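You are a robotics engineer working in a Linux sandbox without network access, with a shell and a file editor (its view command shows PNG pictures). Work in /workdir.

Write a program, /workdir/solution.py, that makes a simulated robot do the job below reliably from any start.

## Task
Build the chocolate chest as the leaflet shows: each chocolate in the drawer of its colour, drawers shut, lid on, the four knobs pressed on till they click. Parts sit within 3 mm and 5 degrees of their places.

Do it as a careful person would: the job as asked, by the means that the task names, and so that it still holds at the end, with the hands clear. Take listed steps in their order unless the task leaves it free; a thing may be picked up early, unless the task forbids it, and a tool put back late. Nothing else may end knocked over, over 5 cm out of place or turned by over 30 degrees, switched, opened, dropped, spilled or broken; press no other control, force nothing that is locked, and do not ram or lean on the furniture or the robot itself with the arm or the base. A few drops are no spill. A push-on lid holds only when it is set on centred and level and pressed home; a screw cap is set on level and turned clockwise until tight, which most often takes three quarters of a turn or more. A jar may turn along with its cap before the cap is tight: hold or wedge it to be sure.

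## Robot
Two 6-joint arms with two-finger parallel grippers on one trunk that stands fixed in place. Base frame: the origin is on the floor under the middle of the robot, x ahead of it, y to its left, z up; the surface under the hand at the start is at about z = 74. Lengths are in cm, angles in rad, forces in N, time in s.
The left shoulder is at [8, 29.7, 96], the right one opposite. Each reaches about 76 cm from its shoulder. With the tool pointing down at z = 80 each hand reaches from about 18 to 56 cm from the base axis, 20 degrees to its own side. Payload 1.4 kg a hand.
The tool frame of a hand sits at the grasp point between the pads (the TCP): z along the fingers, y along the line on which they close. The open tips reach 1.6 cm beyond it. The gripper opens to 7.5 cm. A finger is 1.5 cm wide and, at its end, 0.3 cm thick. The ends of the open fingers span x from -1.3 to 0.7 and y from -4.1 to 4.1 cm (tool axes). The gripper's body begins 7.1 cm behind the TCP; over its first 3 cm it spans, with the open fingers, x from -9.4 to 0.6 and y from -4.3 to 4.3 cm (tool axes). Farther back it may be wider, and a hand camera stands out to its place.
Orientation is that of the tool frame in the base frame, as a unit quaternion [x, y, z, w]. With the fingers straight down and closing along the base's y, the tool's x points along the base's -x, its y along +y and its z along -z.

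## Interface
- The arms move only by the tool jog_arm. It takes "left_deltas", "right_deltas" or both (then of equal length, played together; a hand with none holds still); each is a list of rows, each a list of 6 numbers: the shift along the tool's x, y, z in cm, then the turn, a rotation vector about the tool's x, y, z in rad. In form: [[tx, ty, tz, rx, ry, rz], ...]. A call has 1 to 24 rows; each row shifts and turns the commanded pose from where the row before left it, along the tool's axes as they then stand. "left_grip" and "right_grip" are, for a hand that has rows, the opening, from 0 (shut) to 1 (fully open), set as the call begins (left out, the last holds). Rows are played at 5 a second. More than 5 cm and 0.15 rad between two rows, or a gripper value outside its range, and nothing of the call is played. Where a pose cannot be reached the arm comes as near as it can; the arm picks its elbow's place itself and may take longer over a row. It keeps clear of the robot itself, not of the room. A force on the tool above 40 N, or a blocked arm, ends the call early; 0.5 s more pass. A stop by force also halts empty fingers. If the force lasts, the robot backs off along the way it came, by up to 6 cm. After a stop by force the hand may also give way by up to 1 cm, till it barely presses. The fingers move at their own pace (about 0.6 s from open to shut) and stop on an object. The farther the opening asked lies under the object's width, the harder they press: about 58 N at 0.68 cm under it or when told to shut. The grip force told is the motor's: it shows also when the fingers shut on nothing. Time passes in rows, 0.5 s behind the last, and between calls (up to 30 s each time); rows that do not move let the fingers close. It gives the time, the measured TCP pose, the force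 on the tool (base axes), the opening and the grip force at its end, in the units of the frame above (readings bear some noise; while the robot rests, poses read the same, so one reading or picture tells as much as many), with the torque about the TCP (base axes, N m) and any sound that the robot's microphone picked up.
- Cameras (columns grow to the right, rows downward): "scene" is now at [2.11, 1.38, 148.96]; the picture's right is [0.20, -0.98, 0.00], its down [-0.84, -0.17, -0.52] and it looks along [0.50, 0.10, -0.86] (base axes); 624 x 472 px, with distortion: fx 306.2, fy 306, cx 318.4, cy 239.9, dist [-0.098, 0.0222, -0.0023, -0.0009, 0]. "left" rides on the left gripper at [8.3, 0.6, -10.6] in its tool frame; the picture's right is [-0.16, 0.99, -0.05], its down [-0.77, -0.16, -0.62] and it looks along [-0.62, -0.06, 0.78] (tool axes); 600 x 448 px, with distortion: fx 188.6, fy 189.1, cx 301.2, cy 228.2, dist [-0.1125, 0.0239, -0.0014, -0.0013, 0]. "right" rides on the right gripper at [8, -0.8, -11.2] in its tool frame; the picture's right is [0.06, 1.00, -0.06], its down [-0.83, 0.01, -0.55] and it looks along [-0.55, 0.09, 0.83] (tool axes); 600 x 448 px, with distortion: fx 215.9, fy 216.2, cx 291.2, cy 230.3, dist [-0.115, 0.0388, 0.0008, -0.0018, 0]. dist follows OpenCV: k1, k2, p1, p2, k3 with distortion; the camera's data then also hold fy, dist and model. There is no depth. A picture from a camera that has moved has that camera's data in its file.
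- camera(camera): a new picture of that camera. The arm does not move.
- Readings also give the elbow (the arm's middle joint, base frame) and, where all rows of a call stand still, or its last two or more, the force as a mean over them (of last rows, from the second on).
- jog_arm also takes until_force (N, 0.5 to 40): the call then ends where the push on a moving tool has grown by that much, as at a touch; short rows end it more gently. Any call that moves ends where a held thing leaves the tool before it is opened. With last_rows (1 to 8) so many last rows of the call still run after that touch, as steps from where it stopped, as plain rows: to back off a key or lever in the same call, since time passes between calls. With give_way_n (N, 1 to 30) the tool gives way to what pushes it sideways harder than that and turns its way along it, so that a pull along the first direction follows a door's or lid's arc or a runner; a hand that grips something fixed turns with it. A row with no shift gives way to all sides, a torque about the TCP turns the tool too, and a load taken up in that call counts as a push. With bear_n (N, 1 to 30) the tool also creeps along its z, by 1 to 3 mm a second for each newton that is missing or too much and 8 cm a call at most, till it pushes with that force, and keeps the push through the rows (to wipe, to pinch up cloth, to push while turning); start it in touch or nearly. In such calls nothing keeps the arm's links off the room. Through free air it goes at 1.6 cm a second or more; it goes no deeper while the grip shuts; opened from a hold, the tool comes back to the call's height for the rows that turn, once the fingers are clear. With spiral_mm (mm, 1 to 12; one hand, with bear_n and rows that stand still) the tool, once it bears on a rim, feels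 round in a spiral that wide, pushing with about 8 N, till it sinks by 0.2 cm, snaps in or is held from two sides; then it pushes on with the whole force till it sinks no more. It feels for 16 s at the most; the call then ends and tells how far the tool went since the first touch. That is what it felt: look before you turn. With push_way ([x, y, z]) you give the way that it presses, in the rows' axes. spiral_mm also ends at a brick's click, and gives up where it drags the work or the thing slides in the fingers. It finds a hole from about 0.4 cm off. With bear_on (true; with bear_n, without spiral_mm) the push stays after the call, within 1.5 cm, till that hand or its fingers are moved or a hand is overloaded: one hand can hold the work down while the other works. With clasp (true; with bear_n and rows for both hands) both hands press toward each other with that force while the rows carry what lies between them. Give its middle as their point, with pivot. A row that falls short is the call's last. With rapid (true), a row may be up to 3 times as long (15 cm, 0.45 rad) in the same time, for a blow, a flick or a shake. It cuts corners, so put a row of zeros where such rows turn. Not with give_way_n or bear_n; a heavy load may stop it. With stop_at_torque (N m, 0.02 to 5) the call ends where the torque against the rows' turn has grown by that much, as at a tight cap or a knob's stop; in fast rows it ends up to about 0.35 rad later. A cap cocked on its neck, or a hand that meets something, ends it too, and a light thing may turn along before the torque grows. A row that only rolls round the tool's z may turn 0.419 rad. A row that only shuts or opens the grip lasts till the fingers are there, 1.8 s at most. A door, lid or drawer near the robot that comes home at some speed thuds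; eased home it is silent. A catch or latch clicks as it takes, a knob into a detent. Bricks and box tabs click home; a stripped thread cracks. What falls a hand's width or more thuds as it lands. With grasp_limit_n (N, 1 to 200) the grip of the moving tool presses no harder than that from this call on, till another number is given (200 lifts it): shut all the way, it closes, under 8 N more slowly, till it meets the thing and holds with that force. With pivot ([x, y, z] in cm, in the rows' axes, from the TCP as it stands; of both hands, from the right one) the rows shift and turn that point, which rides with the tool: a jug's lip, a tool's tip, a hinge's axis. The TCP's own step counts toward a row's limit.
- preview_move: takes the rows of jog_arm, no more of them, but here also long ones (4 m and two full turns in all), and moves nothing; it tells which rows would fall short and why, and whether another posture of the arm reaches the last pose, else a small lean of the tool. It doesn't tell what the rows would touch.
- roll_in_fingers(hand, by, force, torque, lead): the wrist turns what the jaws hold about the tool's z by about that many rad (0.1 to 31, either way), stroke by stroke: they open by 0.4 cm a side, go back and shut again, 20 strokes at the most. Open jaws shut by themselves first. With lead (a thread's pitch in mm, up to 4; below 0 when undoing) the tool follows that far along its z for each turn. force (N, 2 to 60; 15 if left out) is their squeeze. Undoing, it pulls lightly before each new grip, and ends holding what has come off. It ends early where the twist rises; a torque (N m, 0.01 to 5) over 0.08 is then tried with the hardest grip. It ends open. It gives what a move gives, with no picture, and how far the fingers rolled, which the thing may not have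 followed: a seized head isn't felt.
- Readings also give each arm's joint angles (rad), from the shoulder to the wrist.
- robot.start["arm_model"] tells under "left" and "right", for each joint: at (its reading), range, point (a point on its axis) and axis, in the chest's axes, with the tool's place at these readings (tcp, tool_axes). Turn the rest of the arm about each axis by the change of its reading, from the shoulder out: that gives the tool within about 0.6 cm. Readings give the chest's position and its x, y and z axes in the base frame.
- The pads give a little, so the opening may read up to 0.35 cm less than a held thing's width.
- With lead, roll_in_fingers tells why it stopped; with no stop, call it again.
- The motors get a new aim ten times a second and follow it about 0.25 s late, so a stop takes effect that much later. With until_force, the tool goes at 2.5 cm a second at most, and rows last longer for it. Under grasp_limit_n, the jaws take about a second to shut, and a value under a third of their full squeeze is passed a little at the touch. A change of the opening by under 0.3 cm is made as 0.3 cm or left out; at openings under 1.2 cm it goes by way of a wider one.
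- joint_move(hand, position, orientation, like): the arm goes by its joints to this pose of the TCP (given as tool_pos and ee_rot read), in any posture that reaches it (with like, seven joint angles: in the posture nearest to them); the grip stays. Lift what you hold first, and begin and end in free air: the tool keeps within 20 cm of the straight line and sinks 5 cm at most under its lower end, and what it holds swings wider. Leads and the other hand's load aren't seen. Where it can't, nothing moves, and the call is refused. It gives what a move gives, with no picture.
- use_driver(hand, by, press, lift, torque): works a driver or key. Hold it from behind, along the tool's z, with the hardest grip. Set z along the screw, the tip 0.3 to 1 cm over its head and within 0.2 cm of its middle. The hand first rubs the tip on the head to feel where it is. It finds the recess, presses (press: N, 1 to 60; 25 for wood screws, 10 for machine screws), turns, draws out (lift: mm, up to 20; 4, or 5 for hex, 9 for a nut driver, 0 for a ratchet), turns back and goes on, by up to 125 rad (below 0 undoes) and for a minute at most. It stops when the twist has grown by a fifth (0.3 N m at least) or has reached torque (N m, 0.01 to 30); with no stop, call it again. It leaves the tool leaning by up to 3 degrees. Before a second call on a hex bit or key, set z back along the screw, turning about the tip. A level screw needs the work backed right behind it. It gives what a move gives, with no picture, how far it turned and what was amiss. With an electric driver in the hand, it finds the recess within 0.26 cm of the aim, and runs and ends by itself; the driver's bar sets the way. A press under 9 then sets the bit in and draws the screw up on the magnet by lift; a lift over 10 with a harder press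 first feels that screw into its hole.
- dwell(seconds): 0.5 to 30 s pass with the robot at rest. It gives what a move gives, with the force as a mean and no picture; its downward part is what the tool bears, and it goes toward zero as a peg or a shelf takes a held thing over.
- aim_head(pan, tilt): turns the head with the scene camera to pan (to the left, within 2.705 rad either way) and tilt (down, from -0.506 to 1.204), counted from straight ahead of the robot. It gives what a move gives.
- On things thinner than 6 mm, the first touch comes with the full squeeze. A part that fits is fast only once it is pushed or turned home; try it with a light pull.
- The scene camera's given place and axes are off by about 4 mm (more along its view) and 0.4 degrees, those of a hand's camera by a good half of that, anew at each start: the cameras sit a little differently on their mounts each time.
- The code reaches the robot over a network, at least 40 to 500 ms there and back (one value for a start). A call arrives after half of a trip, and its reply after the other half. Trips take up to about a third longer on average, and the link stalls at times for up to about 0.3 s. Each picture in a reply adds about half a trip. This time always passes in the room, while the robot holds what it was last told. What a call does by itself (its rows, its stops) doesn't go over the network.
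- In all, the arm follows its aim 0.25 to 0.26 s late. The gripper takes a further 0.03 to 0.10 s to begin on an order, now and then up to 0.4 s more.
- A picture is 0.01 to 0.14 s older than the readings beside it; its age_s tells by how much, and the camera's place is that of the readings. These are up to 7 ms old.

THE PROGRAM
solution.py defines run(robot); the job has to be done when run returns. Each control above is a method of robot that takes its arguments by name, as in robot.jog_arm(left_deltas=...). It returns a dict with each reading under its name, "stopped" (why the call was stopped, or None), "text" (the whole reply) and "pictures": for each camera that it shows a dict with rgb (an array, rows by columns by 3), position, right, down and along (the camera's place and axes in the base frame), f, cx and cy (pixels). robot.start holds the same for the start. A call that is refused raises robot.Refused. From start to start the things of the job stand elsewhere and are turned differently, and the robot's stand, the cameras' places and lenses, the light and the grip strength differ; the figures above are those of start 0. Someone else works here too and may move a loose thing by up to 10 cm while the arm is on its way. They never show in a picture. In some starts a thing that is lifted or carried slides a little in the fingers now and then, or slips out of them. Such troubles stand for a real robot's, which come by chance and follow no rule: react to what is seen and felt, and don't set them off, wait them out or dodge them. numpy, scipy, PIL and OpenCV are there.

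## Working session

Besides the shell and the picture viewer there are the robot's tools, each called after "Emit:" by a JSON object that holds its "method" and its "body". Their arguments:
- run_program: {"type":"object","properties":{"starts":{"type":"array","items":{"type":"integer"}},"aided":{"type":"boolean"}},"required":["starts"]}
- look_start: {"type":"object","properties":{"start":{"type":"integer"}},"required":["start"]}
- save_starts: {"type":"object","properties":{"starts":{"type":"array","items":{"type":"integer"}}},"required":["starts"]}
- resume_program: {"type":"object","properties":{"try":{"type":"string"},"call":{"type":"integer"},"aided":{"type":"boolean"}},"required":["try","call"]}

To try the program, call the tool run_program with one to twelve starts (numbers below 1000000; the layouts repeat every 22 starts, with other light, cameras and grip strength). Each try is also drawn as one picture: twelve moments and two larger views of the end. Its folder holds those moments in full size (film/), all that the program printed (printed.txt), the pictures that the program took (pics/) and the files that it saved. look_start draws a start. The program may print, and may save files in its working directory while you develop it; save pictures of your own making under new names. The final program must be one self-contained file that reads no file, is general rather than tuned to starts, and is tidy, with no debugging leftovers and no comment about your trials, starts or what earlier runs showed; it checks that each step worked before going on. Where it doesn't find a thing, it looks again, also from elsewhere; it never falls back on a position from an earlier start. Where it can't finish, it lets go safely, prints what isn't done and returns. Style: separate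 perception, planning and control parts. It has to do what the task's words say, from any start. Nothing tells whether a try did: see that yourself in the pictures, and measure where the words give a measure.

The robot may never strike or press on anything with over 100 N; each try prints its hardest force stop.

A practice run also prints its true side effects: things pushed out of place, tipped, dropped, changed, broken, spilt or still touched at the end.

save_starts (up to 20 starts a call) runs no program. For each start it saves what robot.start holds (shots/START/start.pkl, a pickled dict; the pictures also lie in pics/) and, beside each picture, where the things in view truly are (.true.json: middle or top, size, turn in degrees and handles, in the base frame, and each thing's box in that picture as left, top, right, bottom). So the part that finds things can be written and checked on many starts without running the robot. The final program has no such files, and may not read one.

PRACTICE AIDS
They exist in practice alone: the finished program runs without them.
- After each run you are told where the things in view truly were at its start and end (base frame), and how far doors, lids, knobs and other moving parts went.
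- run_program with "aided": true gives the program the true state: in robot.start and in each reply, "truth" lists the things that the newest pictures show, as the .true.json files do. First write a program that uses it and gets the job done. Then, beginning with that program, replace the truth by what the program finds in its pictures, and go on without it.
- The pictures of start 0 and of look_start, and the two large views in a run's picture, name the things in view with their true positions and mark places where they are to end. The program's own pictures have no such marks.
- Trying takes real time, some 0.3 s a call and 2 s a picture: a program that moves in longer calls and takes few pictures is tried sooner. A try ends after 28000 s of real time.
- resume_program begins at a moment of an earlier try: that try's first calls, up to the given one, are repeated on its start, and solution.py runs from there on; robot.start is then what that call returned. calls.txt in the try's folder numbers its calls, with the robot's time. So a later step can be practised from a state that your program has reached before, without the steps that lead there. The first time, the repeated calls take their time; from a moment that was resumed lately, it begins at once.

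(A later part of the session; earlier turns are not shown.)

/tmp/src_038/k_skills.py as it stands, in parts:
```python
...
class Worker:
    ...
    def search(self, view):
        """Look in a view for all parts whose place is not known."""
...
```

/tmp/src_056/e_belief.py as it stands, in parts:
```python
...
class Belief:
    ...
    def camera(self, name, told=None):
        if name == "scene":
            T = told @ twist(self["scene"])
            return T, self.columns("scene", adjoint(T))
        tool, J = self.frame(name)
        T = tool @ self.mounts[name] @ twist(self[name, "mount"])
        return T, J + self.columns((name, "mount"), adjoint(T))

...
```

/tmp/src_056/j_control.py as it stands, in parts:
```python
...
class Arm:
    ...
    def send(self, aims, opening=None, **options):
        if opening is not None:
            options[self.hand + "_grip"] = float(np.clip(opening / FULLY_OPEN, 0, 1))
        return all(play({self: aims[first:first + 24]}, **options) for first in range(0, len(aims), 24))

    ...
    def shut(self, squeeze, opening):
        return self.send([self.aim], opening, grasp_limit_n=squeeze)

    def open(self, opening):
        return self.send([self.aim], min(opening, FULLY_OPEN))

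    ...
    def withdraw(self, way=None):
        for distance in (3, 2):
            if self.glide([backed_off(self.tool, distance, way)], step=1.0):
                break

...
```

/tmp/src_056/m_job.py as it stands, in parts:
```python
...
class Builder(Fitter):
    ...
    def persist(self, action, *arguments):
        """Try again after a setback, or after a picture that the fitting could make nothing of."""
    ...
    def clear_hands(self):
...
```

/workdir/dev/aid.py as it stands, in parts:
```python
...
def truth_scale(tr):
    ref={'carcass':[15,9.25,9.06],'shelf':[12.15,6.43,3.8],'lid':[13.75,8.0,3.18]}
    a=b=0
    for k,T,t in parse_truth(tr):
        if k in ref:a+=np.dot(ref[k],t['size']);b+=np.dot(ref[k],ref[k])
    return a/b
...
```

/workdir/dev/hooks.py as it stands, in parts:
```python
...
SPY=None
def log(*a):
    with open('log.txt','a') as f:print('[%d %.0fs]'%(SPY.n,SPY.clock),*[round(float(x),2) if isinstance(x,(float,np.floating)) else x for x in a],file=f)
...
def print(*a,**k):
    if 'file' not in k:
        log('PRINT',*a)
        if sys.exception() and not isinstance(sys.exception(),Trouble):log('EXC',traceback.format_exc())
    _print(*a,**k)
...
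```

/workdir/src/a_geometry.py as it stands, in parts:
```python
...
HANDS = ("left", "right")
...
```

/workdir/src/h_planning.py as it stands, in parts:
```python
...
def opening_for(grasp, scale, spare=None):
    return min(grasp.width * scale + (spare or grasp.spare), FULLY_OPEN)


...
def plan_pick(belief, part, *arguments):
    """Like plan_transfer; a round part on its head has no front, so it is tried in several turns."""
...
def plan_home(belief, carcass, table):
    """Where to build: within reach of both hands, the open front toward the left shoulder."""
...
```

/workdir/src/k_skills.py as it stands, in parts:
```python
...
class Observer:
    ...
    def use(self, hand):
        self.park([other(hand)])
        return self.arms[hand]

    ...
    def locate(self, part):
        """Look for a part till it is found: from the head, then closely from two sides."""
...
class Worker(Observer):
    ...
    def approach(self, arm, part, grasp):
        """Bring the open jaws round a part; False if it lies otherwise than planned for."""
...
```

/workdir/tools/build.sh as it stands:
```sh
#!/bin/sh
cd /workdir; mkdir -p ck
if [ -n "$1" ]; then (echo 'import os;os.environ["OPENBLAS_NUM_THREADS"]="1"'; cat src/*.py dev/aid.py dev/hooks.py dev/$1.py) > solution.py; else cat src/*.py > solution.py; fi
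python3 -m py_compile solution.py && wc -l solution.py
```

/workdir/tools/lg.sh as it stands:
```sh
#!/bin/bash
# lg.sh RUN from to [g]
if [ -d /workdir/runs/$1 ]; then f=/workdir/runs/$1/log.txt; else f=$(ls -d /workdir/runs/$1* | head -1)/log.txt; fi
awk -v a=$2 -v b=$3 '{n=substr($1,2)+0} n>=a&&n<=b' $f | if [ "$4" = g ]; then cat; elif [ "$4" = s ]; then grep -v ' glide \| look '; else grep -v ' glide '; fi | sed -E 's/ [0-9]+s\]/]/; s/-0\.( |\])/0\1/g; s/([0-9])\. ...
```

```bash
cd /workdir && tools/lg.sh 058_start61 405 432 g | cut -c1-170 | grep -v look; python3 tools/ov.py 058_start62 1 440 2 351 363
```

```text
[406] glide l True left [-1.6 -0.2 -0.4 0.3 -0.3 -0.2] aim-q [0 16 -12 -10 -9 -1] way [0 1 -1 -1 -1 0] dq [-1 1 1 2 7 -2] q2 0.08
[407] gap 2.42 of 2.49 5.1
[408] glide l True left [4.5 -0.5 0.3 0.1 0.7 0.1] aim-q [-1 -22 -1 -3 -1 -5] way [0 -1 0 1 0 -1] dq [1 -2 -3 -7 1 4] q2 0.07
[409] SETDOWN blue choc [48 30] 30 [0 0 1]
[413] glide l True left [3.1 -0.6 -0.1 0.4 1.5 0.1] aim-q [5 8 -6 -14 1 0] way [1 1 0 -1 0 0] dq [-3 -3 15 -39 7 3] q2 0.72
[414] glide l nudge left [-0.1 0.1 0.6 0.1 0.7 0.1] aim-q [1 -2 -4 11 8 -1] way [0 0 0 1 1 0] dq [-3 -2 15 -26 2 2] q2 0.72
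[415] glide l True left [-2.7 0 -0.4 0.1 0.4 0.2] aim-q [1 13 -3 -9 -1 0] way [0 1 0 -1 0 0] dq [-2 4 16 -28 2 3] q2 0.72
[417] glide l True left [-0.3 -0.1 -0.6 0 -0.1 0] aim-q [1 -11 2 14 -1 -1] way [0 -1 1 1 0 0] dq [-1 3 -3 2 -1 -1] q2 0.77
[418] PICK blue choc left round [0 0 1.55] 0 0 at [48.1 30 0] 29 up [0 0 1]
[426] glide l True left [-2.3 0 1.1 0.1 -0.5 0] aim-q [1 12 6 -3 -1 0] way [0 1 1 -1 0 0] dq [0 -3 1 11 1 0] q2 -0.26
[427] glide l nudge left [1.4 -0.1 0.2 0.1 0.4 0] aim-q [-1 -2 -4 9 0 -1] way [0 0 0 1 0 0] dq [-2 -2 1 -6 2 0] q2 -0.26
[428] glide l nudge left [1 -0.1 1.1 0.1 0.2 0] aim-q [1 -3 -5 11 -1 -1] way [0 0 0 1 0 0] dq [-2 -2 -1 -1 2 0] q2 -0.26
[429] gap 2.17 of 2.49 18.2
[430] glide l True left [-0.7 -0.2 -1.5 0.1 -0.1 0] aim-q [-1 -18 -8 7 1 0] way [0 -1 -1 1 0 0] dq [-2 2 4 -4 2 0] q2 -0.28
```

View /tmp/ov.png

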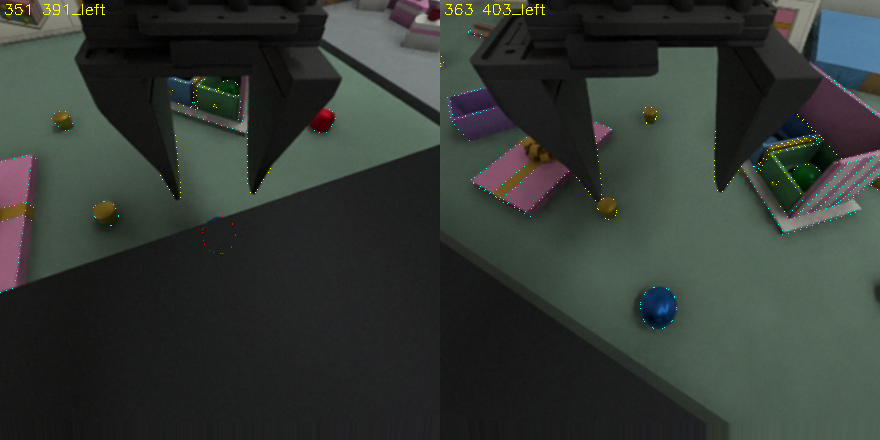

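```bash
cd /workdir && cat > /tmp/gf.py <<'EOF'
import glob,re,collections,numpy as np,sys
R=collections.defaultdict(list)
for f in sorted(glob.glob('/workdir/runs/*/log.txt')):
    if int(f.split('/')[-2][:3])<int(sys.argv[1]):continue
    k=None
    for l in open(f):
        if '] PICK' in l:
            w=l.split('PICK ')[1].split();k=[x for x in w[:2] if x in('chocolate','knob','drawer','divider','lid','shelf','carcass')][0];k+=' '+[x for x in w[:5] if x in('round','ends','sides','wall','faces','edges','middle','peg')][0]
        m=re.search(r'\[(\d+) .*\] gap ([\d.-]+) of ([\d.]+) ([\d.]+)',l)
        if m:R[k].append((float(m[4]),round(float(m[2])-float(m[3]),2),f.split('/')[-2],m[1]))
for k,v in R.items():
    a=np.array([x[:2] for x in v]);print(k,len(v),'F',np.percentile(a[:,0],[0,10,50,90,100]).round(1),'gap',np.percentile(a[:,1],[0,3,10,50,90,100]).round(2))
    if k.split()[0]=='chocolate' or k.split()[1] in('sides','faces'):print('   ',sorted(v)[-8:])
EOF
python3 /tmp/gf.py 25; grep -h "side effects" runs/*/printed.txt | sort | uniq -c | head; grep -n "grasp_limit" runs/058_start61/calls.txt | sed -n 10,14p | cut -c1-300
```

```text
lid round 56 F [49.3 52.8 58.  59.8 60.4] gap [-0.51 -0.51 -0.19 -0.08 -0.03 -0.01]
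carcass wall 99 F [42.4 50.3 57.1 59.9 60.6] gap [-0.32 -0.08 -0.08 -0.06 -0.05 -0.04]
divider faces 84 F [ 4.   5.2  7.  29.1 59.2] gap [-0.01  0.    0.01  0.02  0.04  0.86]
    [(49.9, 0.01, '051_start52', '179'), (51.4, 0.02, '028_start21', '77'), (53.0, 0.0, '046_start53', '98'), (55.0, -0.01, '039_start5', '72'), (55.2, -0.01, '038_start5', '84'), (57.4, 0.03, '055_start56', '97'), (58.1, 0.01, '040_start12', '101'), (59.2, 0.0, '041_start17', '121')]
drawer sides 272 F [ 3.2  4.6  7.3  9.6 22.1] gap [-0.2  -0.12 -0.1  -0.06 -0.03  0.01]
    [(10.8, -0.07, '028_start2', '162'), (18.4, -0.13, '058_start1001', '479'), (19.9, -0.12, '046_start50', '627'), (20.3, -0.13, '046_start49', '168'), (20.6, -0.2, '040_start1', '55'), (21.4, -0.12, '052_start47', '246'), (21.5, -0.14, '038_start3', '164'), (22.1, -0.19, '038_start1', '55')]
chocolate round 306 F [ 0.4  1.4  3.8  6.1 22.8] gap [-0.48 -0.26 -0.16 -0.06 -0.01  0.03]
    [(19.4, -0.28, '043_start15', '994'), (19.5, -0.13, '041_start14', '433'), (19.8, -0.28, '043_start15', '922'), (20.4, -0.16, '058_start1005', '572'), (20.5, -0.14, '046_start49', '312'), (20.8, -0.15, '052_start47', '361'), (21.3, -0.15, '046_start46', '332'), (22.8, -0.1, '046_start46', '275')]
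shelf middle 69 F [49.9 53.7 57.7 60.1 60.9] gap [-0.11 -0.1  -0.1  -0.09 -0.08 -0.07]
drawer wall 9 F [52.7 52.9 53.2 58.2 60.2] gap [-0.12 -0.12 -0.12 -0.11 -0.09 -0.08]
knob round 270 F [49.5 50.5 57.4 59.6 60.5] gap [-0.14 -0.13 -0.12 -0.1  -0.07 -0.04]
shelf wall 3 F [53.3 53.6 54.8 57.7 58.4] gap [-0.13 -0.13 -0.13 -0.11 -0.11 -0.11]
drawer peg 6 F [45.2 50.  56.8 59.  59.1] gap [-0.37 -0.32 -0.22 -0.06 -0.04 -0.03]
divider edges 23 F [ 0.   3.8  6.8 13.8 23.6] gap [-0.21 -0.2  -0.16 -0.01  0.03  0.04]
```

```bash
cd /workdir && sed -i 's/sorted(v)\[-8:\]/[x for x in sorted(v) if x[0]>8 or x[1]<-0.22] if k.startswith("choc") else ""/' /tmp/gf.py; python3 /tmp/gf.py 25 | grep -A1 "^choc" | sed "s/_start/_/g; s/'//g"; sed -n 478,490p runs/058_start61/calls.txt | cut -c1-250
```

```text
chocolate round 306 F [ 0.4  1.4  3.8  6.1 22.8] gap [-0.48 -0.26 -0.16 -0.06 -0.01  0.03]
    [(2.8, -0.48, 041_17, 358), (3.3, -0.29, 028_7, 236), (4.3, -0.26, 058_1010, 645), (4.4, -0.24, 040_11, 1038), (5.2, -0.27, 041_14, 455), (9.1, -0.21, 046_45, 550), (11.8, -0.09, 052_47, 396), (12.2, -0.13, 038_6, 88), (12.5, -0.12, 038_6, 337), (13.8, -0.13, 052_54, 66), (14.1, -0.09, 045_28, 49), (14.4, -0.15, 052_47, 51), (14.6, -0.15, 039_3, 47), (16.6, -0.33, 040_11, 362), (17.1, -0.15, 040_11, 412), (17.3, -0.13, 040_4, 280), (18.2, -0.32, 058_61, 429), (18.7, -0.26, 058_1003, 474), (19.1, -0.31, 058_62, 318), (19.4, -0.28, 043_15, 994), (19.5, -0.13, 041_14, 433), (19.8, -0.28, 043_15, 922), (20.4, -0.16, 058_1005, 572), (20.5, -0.14, 046_49, 312), (20.8, -0.15, 052_47, 361), (21.3, -0.15, 046_46, 332), (22.8, -0.1, 046_46, 275)]
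478 694.2 s jog_arm
479 694.3 s camera
480 695.6 s jog_arm
481 695.7 s camera
482 696.8 s jog_arm
483 698.2 s jog_arm
484 698.4 s camera
485 699.4 s jog_arm
486 700.4 s joint_move
487 702.1 s jog_arm
488 708.2 s jog_arm
489 710.0 s jog_arm
490 711.8 s jog_arm
```

```bash
cd /workdir && cat > dev/x16.py <<'EOF'
def experiment(job,name):
    B=job.belief;job.home=plan_home(B,job.carcass,job.table)
    for (fl,p),(lim,n) in zip(job.chocolates.items(),((1.5,24),(18,1),(26,1),(38,1))):
        hand,g,_=plan_pick(B,p,HANDS,lambda h,g:0.1*g.pitch,[]);arm=job.use(hand);job.approach(arm,p,g);o=[]
        for k in range(n):
            t=SPY.clock;arm.shut(lim,0);a=(SPY.clock-t,arm.gap-g.width*B.scale,SPY.last[hand+'_grasp_force'])
            arm.send([arm.aim]);o.append('%.1fs %.2f %.0f>%.2f %.0f'%(*a,arm.gap-g.width*B.scale,SPY.last[hand+'_grasp_force']))
            arm.open(opening_for(g,B.scale))
        print(fl,lim,g.pitch,' | '.join(o));arm.withdraw()
    job.clear_hands()
EOF
tools/build.sh x16; grep -m1 CHECKPOINT runs/058_start61/log.txt
```

```text
3306 solution.py
[41 67s] CHECKPOINT -1
```

```bash
cd /workdir && sed -n 38,46p runs/058_start61/calls.txt
```

```text
38 62.7 s joint_move
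39 65.6 s jog_arm
40 65.7 s camera
41 66.7 s jog_arm
42 70.0 s joint_move
43 71.7 s jog_arm
44 71.8 s camera
45 73.4 s jog_arm
46 73.5 s camera
```

Emit:
{"method": "resume_program", "body": {"try": "058_start61", "call": 41, "aided": true}}

```text
start 61: the program ran to its end; ended at 241 s after 120 calls; force stops 0; side effects: blue sweet broken; red sweet broken; picture: runs/059_start61/film.png
truly, at the start (base frame, cm): chest carcass middle [41.7, 21.4, 77.2], turned -100.0 degrees; gold divider middle [53.8, 59.6, 75.2], turned 5.0 degrees; white shelf insert middle [28.5, 60.0, 74.8], turned 145.0 degrees; gold bow lid middle [46.2, -4.3, 74.5], turned -53.0 degrees; green paper drawer middle [54.5, 40.3, 74.5], turned -107.0 degrees; green foil chocolate middle [42.4, 7.9, 74.1], turned 39.0 degrees; blue paper drawer middle [44.3, 41.9, 74.5], turned -122.0 degrees; blue foil chocolate middle [57.9, 12.0, 74.1], turned 99.0 degrees; purple paper drawer middle [52.0, 50.4, 74.5], turned -66.0 degrees; purple foil chocolate middle [53.0, 13.5, 74.1], turned -36.0 degrees; red paper drawer middle [42.2, 50.5, 74.5], turned -60.0 degrees; red foil chocolate middle [61.8, 15.9, 74.1], turned 51.0 degrees; gold drawer knob middle [58.7, 6.7, 73.9], turned 140.0 degrees; gold drawer knob middle [56.2, 33.2, 73.9], turned 172.0 degrees
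truly, at the end (base frame, cm): chest carcass middle [41.7, 21.4, 77.2], turned -100.0 degrees; gold divider middle [53.8, 59.6, 75.2], turned 5.0 degrees; white shelf insert middle [28.5, 60.0, 74.8], turned 145.0 degrees; gold bow lid middle [46.2, -4.3, 74.5], turned -53.0 degrees; green paper drawer middle [54.5, 40.3, 74.5], turned -107.0 degrees; green foil chocolate middle [42.3, 8.0, 74.1], turned 39.0 degrees; blue paper drawer middle [44.3, 41.9, 74.5], turned -122.0 degrees; blue foil chocolate middle [57.9, 12.0, 74.1], turned 98.0 degrees; purple paper drawer middle [52.0, 50.4, 74.5], turned -66.0 degrees; purple foil chocolate middle [53.4, 20.0, 74.1], turned -35.0 degrees; red paper drawer middle [42.2, 50.5, 74.5], turned -60.0 degrees; red foil chocolate middle [61.8, 15.9, 74.1], turned 48.0 degrees; gold drawer knob middle [58.7, 6.7, 73.9], turned 140.0 degrees; gold drawer knob middle [61.8, 26.5, 73.9], turned -156.0 degrees; gold drawer knob middle [60.7, 22.1, 73.9], turned 38.0 degrees
red 1.5 30 2.1s -0.04 3>-0.04 3 | 2.0s -0.07 4>-0.07 4 | 2.8s -0.22 4>-0.18 5 | 2.0s -0.22 5>-0.22 5 | 2.1s -0.22 6>-0.22 6 | 2.7s -0.29 6>-0.29 6 | 2.2s -0.25 2>-0.25 2 | 2.1s -0.22 1>-0.22 2 | 2.2s -0.29 3>-0.29 3 | 2.3s -0.25 2>-0.25 2 | 2.0s -0.29 4>-0.29 3 | 2.2s -0.29 5>-0.29 5 | 2.1s -0.25 2>-0.25 3 | 2.2s -0.22 2>-0.22 2 | 2.3s -0.29 3>-0.29 3 | 2.3s -0.22 2>-0.22 2 | 2.2s -0.29 4>-0.29 3 | 2.1s -0.22 2>-0.22 3 | 2.2s -0.29 4>-0.29 4 | 2.3s -0.25 2>-0.25 2 | 2.0s -0.29 4>-0.29 4 | 2.2s -0.25 2>-0.25 2 | 2.3s -0.29 4>-0.29 4 | 2.2s -0.25 3>-0.25 3
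green 18 0 2.0s -0.15 14>-0.18 15
blue 26 20 1.9s -0.43 19>-0.56 23
purple 38 0 3.0s -2.49 0>-2.49 0
cpu 2 calls 161
```

```bash
cd /workdir && cat > dev/x16.py <<'EOF'
def experiment(job,name):
    B=job.belief;job.home=plan_home(B,job.carcass,job.table)
    for (fl,p),(lim,d,then) in zip(job.chocolates.items(),((4,.17,0),(1.5,.17,1),(4,.24,0))):
        hand,g,_=plan_pick(B,p,HANDS,lambda h,g:0.1*g.pitch,[]);arm=job.use(hand);job.approach(arm,p,g);o=[];w=g.width*B.scale
        rd=lambda:'%d/%.0f'%((w-arm.gap)*100,SPY.last[hand+'_grasp_force'])
        for k in range(24):
            arm.shut(lim,w-d);a=rd()
            if then:arm.send([arm.aim],0);a+='>'+rd()
            o.append(a)
            arm.open(opening_for(g,B.scale))
        print(fl,lim,d,then,' '.join(o));arm.withdraw()
    job.clear_hands()
EOF
tools/build.sh x16
```

```text
3308 solution.py
```

Emit:
{"method": "resume_program", "body": {"try": "058_start61", "call": 41, "aided": true}}

```text
start 61: the program ran to its end; ended at 363 s after 200 calls; force stops 0; side effects: blue sweet broken; green sweet broken; red sweet broken; picture: runs/060_start61/film.png
truly, at the start (base frame, cm): chest carcass middle [41.7, 21.4, 77.2], turned -100.0 degrees; gold divider middle [53.8, 59.6, 75.2], turned 5.0 degrees; white shelf insert middle [28.5, 60.0, 74.8], turned 145.0 degrees; gold bow lid middle [46.2, -4.3, 74.5], turned -53.0 degrees; green paper drawer middle [54.5, 40.3, 74.5], turned -107.0 degrees; green foil chocolate middle [42.4, 7.9, 74.1], turned 39.0 degrees; blue paper drawer middle [44.3, 41.9, 74.5], turned -122.0 degrees; blue foil chocolate middle [57.9, 12.0, 74.1], turned 99.0 degrees; purple paper drawer middle [52.0, 50.4, 74.5], turned -66.0 degrees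; purple foil chocolate middle [53.0, 13.5, 74.1], turned -36.0 degrees; red paper drawer middle [42.2, 50.5, 74.5], turned -60.0 degrees; red foil chocolate middle [61.8, 15.9, 74.1], turned 51.0 degrees; gold drawer knob middle [58.7, 6.7, 73.9], turned 140.0 degrees; gold drawer knob middle [56.2, 33.2, 73.9], turned 172.0 degrees
truly, at the end (base frame, cm): chest carcass middle [41.7, 21.4, 77.2], turned -100.0 degrees; gold divider middle [53.8, 59.6, 75.2], turned 5.0 degrees; white shelf insert middle [28.5, 60.0, 74.8], turned 145.0 degrees; gold bow lid middle [46.2, -4.3, 74.5], turned -53.0 degrees; green paper drawer middle [54.5, 40.3, 74.5], turned -107.0 degrees; green foil chocolate middle [42.3, 7.8, 74.1], turned 38.0 degrees; blue paper drawer middle [44.3, 41.9, 74.5], turned -122.0 degrees; blue foil chocolate middle [57.9, 12.0, 74.1], turned 98.0 degrees; purple paper drawer middle [52.0, 50.4, 74.5], turned -66.0 degrees; purple foil chocolate middle [57.8, 17.9, 74.1], turned -37.0 degrees; red paper drawer middle [42.2, 50.5, 74.5], turned -60.0 degrees; red foil chocolate middle [61.9, 16.0, 74.1], turned 52.0 degrees; gold drawer knob middle [58.7, 6.7, 73.9], turned 140.0 degrees; gold drawer knob middle [61.8, 26.5, 73.9], turned -156.0 degrees; gold drawer knob middle [60.7, 22.1, 73.9], turned 38.0 degrees; gold drawer knob middle [56.2, 33.2, 73.9], turned 172.0 degrees
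red 4 0.17 0 3/2 14/22 28/0 28/0 6/0 28/0 24/0 24/0 24/0 6/0 6/0 24/0 24/0 24/0 24/0 24/0 24/0 24/0 24/0 35/0 35/0 35/0 35/0 35/0
green 1.5 0.17 1 6/5>6/5 10/9>14/5 14/6>14/6 14/5>14/6 14/6>14/6 14/6>14/6 14/6>14/7 14/6>14/6 14/0>45/4 28/0>49/6 38/1>49/6 28/0>49/6 28/0>49/6 28/0>49/6 28/0>49/6 28/0>49/6 28/0>49/6 28/0>49/6 28/0>49/6 38/1>49/5 28/0>49/7 28/0>49/6 28/0>49/6 28/0>49/6
blue 4 0.24 0 4/4 22/18 22/6 22/5 22/6 22/6 22/6 25/0 32/0 32/0 32/0 32/0 11/0 32/0 32/0 32/0 32/0 32/0 32/0 43/0 32/0 32/0 32/0 43/0
cpu 2 calls 241
```

```bash
cd /workdir && cat > dev/x16.py <<'EOF'
def experiment(job,name):
    B=job.belief;job.home=plan_home(B,job.carcass,job.table)
    for (fl,p),d in zip(job.chocolates.items(),(.07,.11,.15)):
        hand,g,_=plan_pick(B,p,HANDS,lambda h,g:0.1*g.pitch,[]);arm=job.use(hand);w=g.width*B.scale
        rd=lambda:'%d/%.0f'%((w-arm.gap)*100,SPY.last[hand+'_grasp_force'])
        for air in (1,0):
            o=[]
            if not air:job.approach(arm,p,g)
            for k in range(8 if air else 20):
                arm.send([arm.aim],w+(1.8 if k<(4 if air else 10) else .4),grasp_limit_n=200);arm.shut(200,w-d);o.append(rd())
            arm.open(w+1.8)
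            print(fl,hand,d,air,' '.join(o))
        arm.withdraw()
    job.clear_hands()
EOF
tools/build.sh x16
```

```text
3310 solution.py
```

Emit:
{"method": "resume_program", "body": {"try": "058_start61", "call": 41, "aided": true}}

```text
start 61: the program ran to its end; ended at 299 s after 208 calls; force stops 0; side effects: green sweet broken; picture: runs/061_start61/film.png
truly, at the start (base frame, cm): chest carcass middle [41.7, 21.4, 77.2], turned -100.0 degrees; gold divider middle [53.8, 59.6, 75.2], turned 5.0 degrees; white shelf insert middle [28.5, 60.0, 74.8], turned 145.0 degrees; gold bow lid middle [46.2, -4.3, 74.5], turned -53.0 degrees; green paper drawer middle [54.5, 40.3, 74.5], turned -107.0 degrees; green foil chocolate middle [42.4, 7.9, 74.1], turned 39.0 degrees; blue paper drawer middle [44.3, 41.9, 74.5], turned -122.0 degrees; blue foil chocolate middle [57.9, 12.0, 74.1], turned 99.0 degrees; purple paper drawer middle [52.0, 50.4, 74.5], turned -66.0 degrees; purple foil chocolate middle [53.0, 13.5, 74.1], turned -36.0 degrees; red paper drawer middle [42.2, 50.5, 74.5], turned -60.0 degrees; red foil chocolate middle [61.8, 15.9, 74.1], turned 51.0 degrees; gold drawer knob middle [58.7, 6.7, 73.9], turned 140.0 degrees; gold drawer knob middle [56.2, 33.2, 73.9], turned 172.0 degrees
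truly, at the end (base frame, cm): chest carcass middle [41.7, 21.4, 77.2], turned -100.0 degrees; gold divider middle [53.8, 59.6, 75.2], turned 5.0 degrees; white shelf insert middle [28.5, 60.0, 74.8], turned 145.0 degrees; gold bow lid middle [46.2, -4.3, 74.5], turned -53.0 degrees; green paper drawer middle [54.5, 40.3, 74.5], turned -107.0 degrees; green foil chocolate middle [42.3, 7.9, 74.1], turned 39.0 degrees; blue paper drawer middle [44.3, 41.9, 74.5], turned -122.0 degrees; blue foil chocolate middle [58.0, 12.2, 74.1], turned 102.0 degrees; purple paper drawer middle [52.0, 50.4, 74.5], turned -66.0 degrees; purple foil chocolate middle [57.8, 17.9, 74.1], turned -37.0 degrees; red paper drawer middle [42.2, 50.5, 74.5], turned -60.0 degrees; red foil chocolate middle [62.0, 15.8, 74.1], turned 53.0 degrees; gold drawer knob middle [58.7, 6.7, 73.9], turned 140.0 degrees; gold drawer knob middle [61.8, 26.5, 73.9], turned -156.0 degrees; gold drawer knob middle [60.7, 22.1, 73.9], turned 38.0 degrees; gold drawer knob middle [56.2, 33.2, 73.9], turned 172.0 degrees
red left 0.07 1 6/0 6/0 6/0 6/0 6/0 6/0 6/0 6/0
red left 0.07 0 3/3 14/11 10/11 3/4 10/11 6/3 14/11 14/10 14/10 14/10 14/11 14/10 14/10 14/11 14/10 14/11 14/11 14/10 14/10 14/11
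green left 0.11 1 14/0 14/0 14/0 14/0 14/0 14/0 14/0 14/0
green left 0.11 0 6/4 6/6 10/0 10/0 10/0 10/0 10/0 10/0 10/0 10/0 10/0 10/0 10/0 10/0 10/0 10/0 10/0 10/0 10/0 10/0
blue left 0.15 1 21/0 21/0 21/0 21/0 21/0 21/0 21/0 21/0
blue left 0.15 0 6/6 6/8 6/6 6/6 6/7 6/6 6/6 6/6 6/6 6/6 6/6 6/6 6/6 6/5 6/6 6/6 6/6 6/6 6/6 6/6
cpu 2 calls 249
```

```bash
cd /workdir && cat > dev/x16.py <<'EOF'
def experiment(job,name):
    if name is None:job.persist(job.prepare)
    B=job.belief;job.home=plan_home(B,job.carcass,job.table)
    for (fl,p),d in zip(job.chocolates.items(),(.14,.14,.11,.17)):
        for t in range(3):
            try:
                job.locate(p);hand,g,_=plan_pick(B,p,HANDS,lambda h,g:0.1*g.pitch,[]);arm=job.use(hand);w=g.width*B.scale
                if job.approach(arm,p,g):break
            except Trouble:pass
        rd=lambda:'%d/%.0f'%((w-arm.gap)*100,SPY.last[hand+'_grasp_force'])
        o=[]
        for k in range(25):
            arm.shut(200,w+.25);arm.shut(200,w-d);o.append(rd());arm.open(w+1.2)
        print(fl,hand,g.pitch,d,o[:3],dict(Counter(o)),o[-1])
        arm.withdraw()
    print(B.scale-truth_scale(SPY.start['truth']))
    job.clear_hands()
EOF
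tools/build.sh x16
```

```text
3313 solution.py
```

Emit:
{"method": "run_program", "body": {"starts": [61,1003,62], "aided": true}}

```text
start 61: the program ran to its end; ended at 457 s after 389 calls; force stops 0; side effects: green sweet broken; picture: runs/062_start61/film.png
truly, at the start (base frame, cm): chest carcass middle [41.7, 21.4, 77.2], turned -100.0 degrees; gold divider middle [53.8, 59.6, 75.2], turned 5.0 degrees; white shelf insert middle [28.5, 60.0, 74.8], turned 145.0 degrees; gold bow lid middle [46.2, -4.3, 74.5], turned -53.0 degrees; green paper drawer middle [54.5, 40.3, 74.5], turned -107.0 degrees; green foil chocolate middle [42.4, 7.9, 74.1], turned 39.0 degrees; blue paper drawer middle [44.3, 41.9, 74.5], turned -122.0 degrees; blue foil chocolate middle [57.9, 12.0, 74.1], turned 99.0 degrees; purple paper drawer middle [52.0, 50.4, 74.5], turned -66.0 degrees; purple foil chocolate middle [53.0, 13.5, 74.1], turned -36.0 degrees; red paper drawer middle [42.2, 50.5, 74.5], turned -60.0 degrees; red foil chocolate middle [61.8, 15.9, 74.1], turned 51.0 degrees; gold drawer knob middle [58.7, 6.7, 73.9], turned 140.0 degrees; gold drawer knob middle [56.2, 33.2, 73.9], turned 172.0 degrees
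truly, at the end (base frame, cm): chest carcass middle [41.7, 21.4, 77.2], turned -100.0 degrees; gold divider middle [53.8, 59.6, 75.2], turned 5.0 degrees; white shelf insert middle [28.5, 60.0, 74.8], turned 145.0 degrees; gold bow lid middle [46.2, -4.3, 74.5], turned -53.0 degrees; green paper drawer middle [54.5, 40.3, 74.5], turned -107.0 degrees; green foil chocolate middle [42.4, 7.9, 74.1], turned 39.0 degrees; blue paper drawer middle [44.3, 41.9, 74.5], turned -122.0 degrees; blue foil chocolate middle [57.9, 12.1, 74.1], turned 97.0 degrees; purple paper drawer middle [52.0, 50.4, 74.5], turned -66.0 degrees; purple foil chocolate middle [52.9, 13.6, 74.1], turned -36.0 degrees; red paper drawer middle [42.2, 50.5, 74.5], turned -60.0 degrees; red foil chocolate middle [61.8, 15.9, 74.1], turned 53.0 degrees; gold drawer knob middle [58.7, 6.7, 73.9], turned 140.0 degrees; gold drawer knob middle [60.7, 22.1, 73.9], turned 38.0 degrees
red left 30 0.14 ['6/5', '6/6', '6/6'] {'6/5': 4, '6/6': 21} 6/6
green left 0 0.14 ['10/0', '10/0', '10/0'] {'10/0': 25} 10/0
blue left 20 0.11 ['3/3', '6/4', '14/11'] {'3/3': 1, '6/4': 9, '14/11': 3, '14/10': 4, '14/9': 4, '17/10': 3, '17/9': 1} 17/9
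purple left 0 0.17 ['7/5', '7/5', '7/6'] {'7/5': 6, '7/6': 19} 7/6
-0.0037041827875251565
cpu 8 calls 389

start 1003: the program ran to its end; ended at 469 s after 392 calls; force stops 0; side effects: green sweet broken; red sweet broken; purple sweet broken; picture: runs/062_start1003/film.png
truly, at the start (base frame, cm): chest carcass middle [47.7, 22.9, 78.9], turned 129.0 degrees; gold divider middle [45.4, 59.7, 76.9], turned 8.0 degrees; white shelf insert middle [24.1, 56.6, 76.5], turned -38.0 degrees; gold bow lid middle [48.7, -15.7, 76.2], turned 174.0 degrees; blue paper drawer middle [40.9, 38.8, 76.2], turned 54.0 degrees; blue foil chocolate middle [35.8, 18.6, 75.8], turned -132.0 degrees; green paper drawer middle [46.7, 52.0, 76.2], turned -80.0 degrees; green foil chocolate middle [46.5, 12.2, 75.8], turned -47.0 degrees; purple paper drawer middle [28.3, 32.3, 76.2], turned 137.0 degrees; purple foil chocolate middle [59.6, -3.7, 75.8], turned -134.0 degrees; red paper drawer middle [52.7, 39.0, 76.2], turned -68.0 degrees; red foil chocolate middle [59.9, 15.0, 75.8], turned -102.0 degrees; gold drawer knob middle [50.9, 5.9, 75.6], turned 119.0 degrees; gold drawer knob middle [51.4, 9.5, 75.6], turned -38.0 degrees; gold drawer knob middle [48.1, -0.1, 75.6], turned 142.0 degrees; gold drawer knob middle [56.9, 34.0, 75.6], turned -147.0 degrees
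truly, at the end (base frame, cm): chest carcass middle [47.7, 22.9, 78.9], turned 129.0 degrees; gold divider middle [45.4, 59.7, 76.9], turned 8.0 degrees; white shelf insert middle [24.1, 56.6, 76.5], turned -38.0 degrees; gold bow lid middle [48.7, -15.7, 76.2], turned 174.0 degrees; blue paper drawer middle [40.9, 38.8, 76.2], turned 54.0 degrees; blue foil chocolate middle [35.7, 18.5, 75.8], turned -132.0 degrees; green paper drawer middle [46.7, 52.0, 76.2], turned -80.0 degrees; green foil chocolate middle [46.5, 12.2, 75.8], turned -46.0 degrees; purple paper drawer middle [28.3, 32.3, 76.2], turned 137.0 degrees; purple foil chocolate middle [59.6, -3.7, 75.8], turned -134.0 degrees; red paper drawer middle [52.7, 39.0, 76.2], turned -68.0 degrees; red foil chocolate middle [60.0, 15.0, 75.8], turned -102.0 degrees; gold drawer knob middle [50.9, 5.9, 75.6], turned 119.0 degrees; gold drawer knob middle [51.4, 9.5, 75.6], turned -38.0 degrees; gold drawer knob middle [48.1, -0.1, 75.6], turned 142.0 degrees; gold drawer knob middle [56.9, 34.0, 75.6], turned -147.0 degrees
red left 20 0.14 ['5/4', '8/4', '8/5'] {'5/4': 1, '8/4': 1, '8/5': 2, '11/0': 5, '13/0': 16} 13/0
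green left 0 0.14 ['14/0', '14/0', '14/0'] {'14/0': 25} 14/0
blue left 0 0.11 ['9/4', '14/10', '6/3'] {'9/4': 1, '14/10': 8, '6/3': 5, '6/4': 7, '14/9': 4} 6/3
purple right 30 0.17 ['19/0', '19/0', '19/0'] {'19/0': 25} 19/0
0.005570014864510808
cpu 9 calls 392

start 62: the program ran to its end; ended at 470 s after 401 calls; force stops 0; side effects: none; picture: runs/062_start62/film.png
truly, at the start (base frame, cm): chest carcass middle [56.4, 19.1, 79.3], turned -111.0 degrees; gold divider middle [49.4, 55.2, 77.0], turned 3.0 degrees; white shelf insert middle [31.8, 56.9, 76.6], turned 154.0 degrees; gold bow lid middle [52.2, -0.7, 76.2], turned -102.0 degrees; blue paper drawer middle [30.3, 43.1, 76.3], turned -82.0 degrees; blue foil chocolate middle [19.8, -0.6, 75.8], turned -30.0 degrees; green paper drawer middle [54.6, 44.2, 76.3], turned -118.0 degrees; green foil chocolate middle [41.8, 22.7, 75.8], turned -90.0 degrees; purple paper drawer middle [30.3, 31.1, 76.3], turned 60.0 degrees; purple foil chocolate middle [31.6, 9.5, 75.8], turned -27.0 degrees; red paper drawer middle [54.8, 32.8, 76.3], turned 102.0 degrees; red foil chocolate middle [39.2, 2.1, 75.8], turned 26.0 degrees; gold drawer knob middle [40.7, 12.1, 75.5], turned 164.0 degrees; gold drawer knob middle [25.4, 8.3, 75.5], turned 146.0 degrees; gold drawer knob middle [43.5, -17.7, 75.5], turned 149.0 degrees; gold drawer knob middle [60.7, 1.7, 75.5], turned 66.0 degrees
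truly, at the end (base frame, cm): chest carcass middle [56.4, 19.1, 79.3], turned -111.0 degrees; gold divider middle [49.4, 55.2, 77.0], turned 3.0 degrees; white shelf insert middle [31.8, 56.9, 76.6], turned 154.0 degrees; gold bow lid middle [52.2, -0.7, 76.2], turned -102.0 degrees; blue paper drawer middle [30.3, 43.1, 76.3], turned -82.0 degrees; blue foil chocolate middle [19.8, -0.6, 75.8], turned -30.0 degrees; green paper drawer middle [54.6, 44.2, 76.3], turned -118.0 degrees; green foil chocolate middle [41.8, 22.8, 75.8], turned -91.0 degrees; purple paper drawer middle [30.3, 31.1, 76.3], turned 60.0 degrees; purple foil chocolate middle [31.7, 9.5, 75.8], turned -27.0 degrees; red paper drawer middle [54.8, 32.8, 76.3], turned 102.0 degrees; red foil chocolate middle [39.1, 2.2, 75.8], turned 26.0 degrees; gold drawer knob middle [40.7, 12.1, 75.5], turned 164.0 degrees; gold drawer knob middle [25.4, 8.3, 75.5], turned 146.0 degrees; gold drawer knob middle [43.5, -17.7, 75.5], turned 149.0 degrees; gold drawer knob middle [60.7, 1.7, 75.5], turned 66.0 degrees
red left 0 0.14 ['6/5', '6/6', '7/6'] {'6/5': 1, '6/6': 1, '7/6': 23} 7/6
green left 0 0.14 ['7/6', '7/6', '8/6'] {'7/6': 2, '8/6': 20, '8/5': 1, '8/7': 2} 8/6
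blue left 0 0.11 ['9/0', '9/0', '9/0'] {'9/0': 25} 9/0
purple left 0 0.17 ['8/6', '8/6', '8/6'] {'8/6': 24, '8/5': 1} 8/6
0.0007947213711603229
cpu 12 calls 401
```

```bash
cd /workdir && cat > dev/x16.py <<'EOF'
def experiment(job,name):
    if name is None:job.persist(job.prepare)
    B=job.belief;job.home=plan_home(B,job.carcass,job.table)
    p=job.chocolates['green'];hand,g,_=plan_pick(B,p,HANDS,lambda h,g:0.1*g.pitch,[]);arm=job.use(hand);w=g.width*B.scale
    job.approach(arm,p,g)
    r=SPY.r.preview_move(**{hand+'_deltas':[[0]*6]});print(list(r)[:30])
    poll=(lambda:SPY.r.preview_move(**{hand+'_deltas':[[0]*6]})) if hand+'_finger_gap' in r else (lambda:SPY.r.camera(camera='right'))
    for k,lim in enumerate((1.5,1.5,1,5,9)):
        t=SPY.clock
        r=SPY.r.jog_arm(**{hand+'_deltas':[[0,0,.02*(-1)**k,0,0,0]],hand+'_grip':0,'grasp_limit_n':lim});o=[]
        for i in range(22):
            o.append('%.2f:%d/%.0f'%(r['clock']-t,(w-r[hand+'_finger_gap'])*100,r[hand+'_grasp_force']))
            if r['clock']-t>2.8:break
            r=poll()
        print(lim,*o);arm.open(w+1.8)
    arm.withdraw()
    job.clear_hands()
EOF
tools/build.sh x16
```

```text
3313 solution.py
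```

Emit:
{"method": "resume_program", "body": {"try": "058_start61", "call": 41, "aided": true}}

```text
start 61: the program ran to its end; ended at 88 s after 13 calls; force stops 0; side effects: green sweet is still touched; picture: runs/063_start61/film.png
truly, at the start (base frame, cm): chest carcass middle [41.7, 21.4, 77.2], turned -100.0 degrees; gold divider middle [53.8, 59.6, 75.2], turned 5.0 degrees; white shelf insert middle [28.5, 60.0, 74.8], turned 145.0 degrees; gold bow lid middle [46.2, -4.3, 74.5], turned -53.0 degrees; green paper drawer middle [54.5, 40.3, 74.5], turned -107.0 degrees; green foil chocolate middle [42.4, 7.9, 74.1], turned 39.0 degrees; blue paper drawer middle [44.3, 41.9, 74.5], turned -122.0 degrees; blue foil chocolate middle [57.9, 12.0, 74.1], turned 99.0 degrees; purple paper drawer middle [52.0, 50.4, 74.5], turned -66.0 degrees; purple foil chocolate middle [53.0, 13.5, 74.1], turned -36.0 degrees; red paper drawer middle [42.2, 50.5, 74.5], turned -60.0 degrees; red foil chocolate middle [61.8, 15.9, 74.1], turned 51.0 degrees; gold drawer knob middle [58.7, 6.7, 73.9], turned 140.0 degrees; gold drawer knob middle [56.2, 33.2, 73.9], turned 172.0 degrees
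truly, at the end (base frame, cm): chest carcass middle [41.7, 21.4, 77.2], turned -100.0 degrees; gold divider middle [53.8, 59.6, 75.2], turned 5.0 degrees; white shelf insert middle [28.5, 60.0, 74.8], turned 145.0 degrees; gold bow lid middle [46.2, -4.3, 74.5], turned -53.0 degrees; green foil chocolate middle [42.4, 8.0, 74.1], turned 39.0 degrees; blue paper drawer middle [44.3, 41.9, 74.5], turned -122.0 degrees; blue foil chocolate middle [57.9, 12.0, 74.1], turned 99.0 degrees; purple paper drawer middle [52.0, 50.4, 74.5], turned -66.0 degrees; purple foil chocolate middle [53.0, 13.5, 74.1], turned -36.0 degrees; red paper drawer middle [42.2, 50.5, 74.5], turned -60.0 degrees; red foil chocolate middle [61.8, 15.9, 74.1], turned 51.0 degrees; gold drawer knob middle [61.8, 26.5, 73.9], turned -156.0 degrees; gold drawer knob middle [60.7, 22.1, 73.9], turned 38.0 degrees; leaflet middle [78.3, 30.5, 86.7], turned -83.0 degrees
['stopped', 'text', 'every row is in reach', 'truth', 'pictures']
Traceback (most recent call last):
  File "solution.py", line 3287, in run
    try:experiment(job,name)
        ~~~~~~~~~~^^^^^^^^^^
  File "solution.py", line 3308, in experiment
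    o.append('%.2f:%d/%.0f'%(r['clock']-t,(w-r[hand+'_finger_gap'])*100,r[hand+'_grasp_force']))
                             ~^^^^^^^^^
KeyError: 'clock'

cpu 1 calls 51
```

```bash
cd /workdir && cat > dev/x16.py <<'EOF'
def experiment(job,name):
    if name is None:job.persist(job.prepare)
    B=job.belief;job.home=plan_home(B,job.carcass,job.table)
    for fl,lim,spare in (('red',1.5,1.8),('green',1.5,.6),('blue',5,1.8)):
        p=job.chocolates[fl];hand,g,_=plan_pick(B,p,HANDS,lambda h,g:0.1*g.pitch,[]);arm=job.use(hand);w=g.width*B.scale
        job.approach(arm,p,g);o=[]
        for k,n in enumerate((1,2,3,4,5,6,1,2,3,4,5,6)):
            arm.open(w+spare);t=SPY.clock
            r=SPY.jog_arm(**{hand+'_deltas':[[0,0,.02*(-1)**k/n,0,0,0]]*n,hand+'_grip':0,'grasp_limit_n':lim})
            r2=SPY.dwell(seconds=1.5)
            o.append('%.1f:%d/%.0f>%d/%.0f'%(r['clock']-t,(w-r[hand+'_finger_gap'])*100,r[hand+'_grasp_force'],(w-r2[hand+'_finger_gap'])*100,r2[hand+'_grasp_force']))
        print(fl,lim,*o);arm.open(w+1.8)
        arm.withdraw()
    job.clear_hands()
EOF
tools/build.sh x16
```

```text
3310 solution.py
```

Emit:
{"method": "resume_program", "body": {"try": "058_start61", "call": 41, "aided": true}}

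```text
start 61: the program ran to its end; ended at 324 s after 142 calls; force stops 0; side effects: green sweet broken; picture: runs/064_start61/film.png
truly, at the start (base frame, cm): chest carcass middle [41.7, 21.4, 77.2], turned -100.0 degrees; gold divider middle [53.8, 59.6, 75.2], turned 5.0 degrees; white shelf insert middle [28.5, 60.0, 74.8], turned 145.0 degrees; gold bow lid middle [46.2, -4.3, 74.5], turned -53.0 degrees; green paper drawer middle [54.5, 40.3, 74.5], turned -107.0 degrees; green foil chocolate middle [42.4, 7.9, 74.1], turned 39.0 degrees; blue paper drawer middle [44.3, 41.9, 74.5], turned -122.0 degrees; blue foil chocolate middle [57.9, 12.0, 74.1], turned 99.0 degrees; purple paper drawer middle [52.0, 50.4, 74.5], turned -66.0 degrees; purple foil chocolate middle [53.0, 13.5, 74.1], turned -36.0 degrees; red paper drawer middle [42.2, 50.5, 74.5], turned -60.0 degrees; red foil chocolate middle [61.8, 15.9, 74.1], turned 51.0 degrees; gold drawer knob middle [58.7, 6.7, 73.9], turned 140.0 degrees; gold drawer knob middle [56.2, 33.2, 73.9], turned 172.0 degrees
truly, at the end (base frame, cm): chest carcass middle [41.7, 21.4, 77.2], turned -100.0 degrees; gold divider middle [53.8, 59.6, 75.2], turned 5.0 degrees; white shelf insert middle [28.5, 60.0, 74.8], turned 145.0 degrees; gold bow lid middle [46.2, -4.3, 74.5], turned -53.0 degrees; green paper drawer middle [54.5, 40.3, 74.5], turned -107.0 degrees; green foil chocolate middle [42.4, 8.0, 74.1], turned 39.0 degrees; blue paper drawer middle [44.3, 41.9, 74.5], turned -122.0 degrees; blue foil chocolate middle [57.9, 12.0, 74.1], turned 98.0 degrees; purple paper drawer middle [52.0, 50.4, 74.5], turned -66.0 degrees; purple foil chocolate middle [57.8, 17.9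, 74.1], turned -37.0 degrees; red paper drawer middle [42.2, 50.5, 74.5], turned -60.0 degrees; red foil chocolate middle [61.8, 15.8, 74.1], turned 52.0 degrees; gold drawer knob middle [58.7, 6.7, 73.9], turned 140.0 degrees; gold drawer knob middle [61.8, 26.5, 73.9], turned -156.0 degrees; gold drawer knob middle [60.7, 22.1, 73.9], turned 38.0 degrees; gold drawer knob middle [56.2, 33.2, 73.9], turned 172.0 degrees
red 1.5 1.9:10/9>21/4 2.2:21/5>21/6 2.6:24/6>24/5 2.8:24/6>24/6 2.9:24/5>24/6 3.2:24/5>24/6 2.3:24/6>24/6 2.3:24/6>24/6 2.4:24/6>24/6 2.8:24/6>24/6 2.9:24/6>24/6 3.2:24/6>24/6
green 1.5 1.8:14/5>14/5 2.2:21/5>21/4 2.3:24/6>28/6 2.1:21/3>21/3 2.3:28/6>28/5 2.4:24/2>24/3 2.0:28/6>28/5 1.5:24/2>24/3 1.8:28/4>28/4 2.0:28/5>28/6 2.3:28/5>28/6 2.2:24/2>24/3
blue 5 2.2:10/8>10/9 2.2:10/9>10/9 2.5:10/9>10/9 2.6:14/10>14/10 2.8:6/4>6/4 3.1:14/8>14/7 2.0:14/9>14/10 2.2:14/9>14/9 2.4:14/9>14/10 2.9:14/9>14/10 2.8:14/9>14/9 3.1:14/7>14/7
cpu 2 calls 183
```

```bash
cd /workdir && cat > dev/x16.py <<'EOF'
def experiment(job,name):
    if name is None:job.persist(job.prepare)
    B=job.belief;job.home=plan_home(B,job.carcass,job.table)
    for (fl,p),lim in zip(job.chocolates.items(),np.roll((3,4.5,6,7.5),int(os.getcwd().split('start')[-1]))):
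        for t in range(3):
            try:
                job.locate(p);hand,g,_=plan_pick(B,p,HANDS,lambda h,g:0.1*g.pitch,[]);arm=job.use(hand);w=g.width*B.scale
                if job.approach(arm,p,g):break
            except Trouble:pass
        o=[]
        for k in range(12):
            arm.shut(float(lim),0);o.append('%d/%.0f'%((w-arm.gap)*100,SPY.last[hand+'_grasp_force']));arm.open(w+1.8)
        print(fl,lim,*o)
        arm.withdraw()
    job.clear_hands()
EOF
tools/build.sh x16
```

```text
3311 solution.py
```

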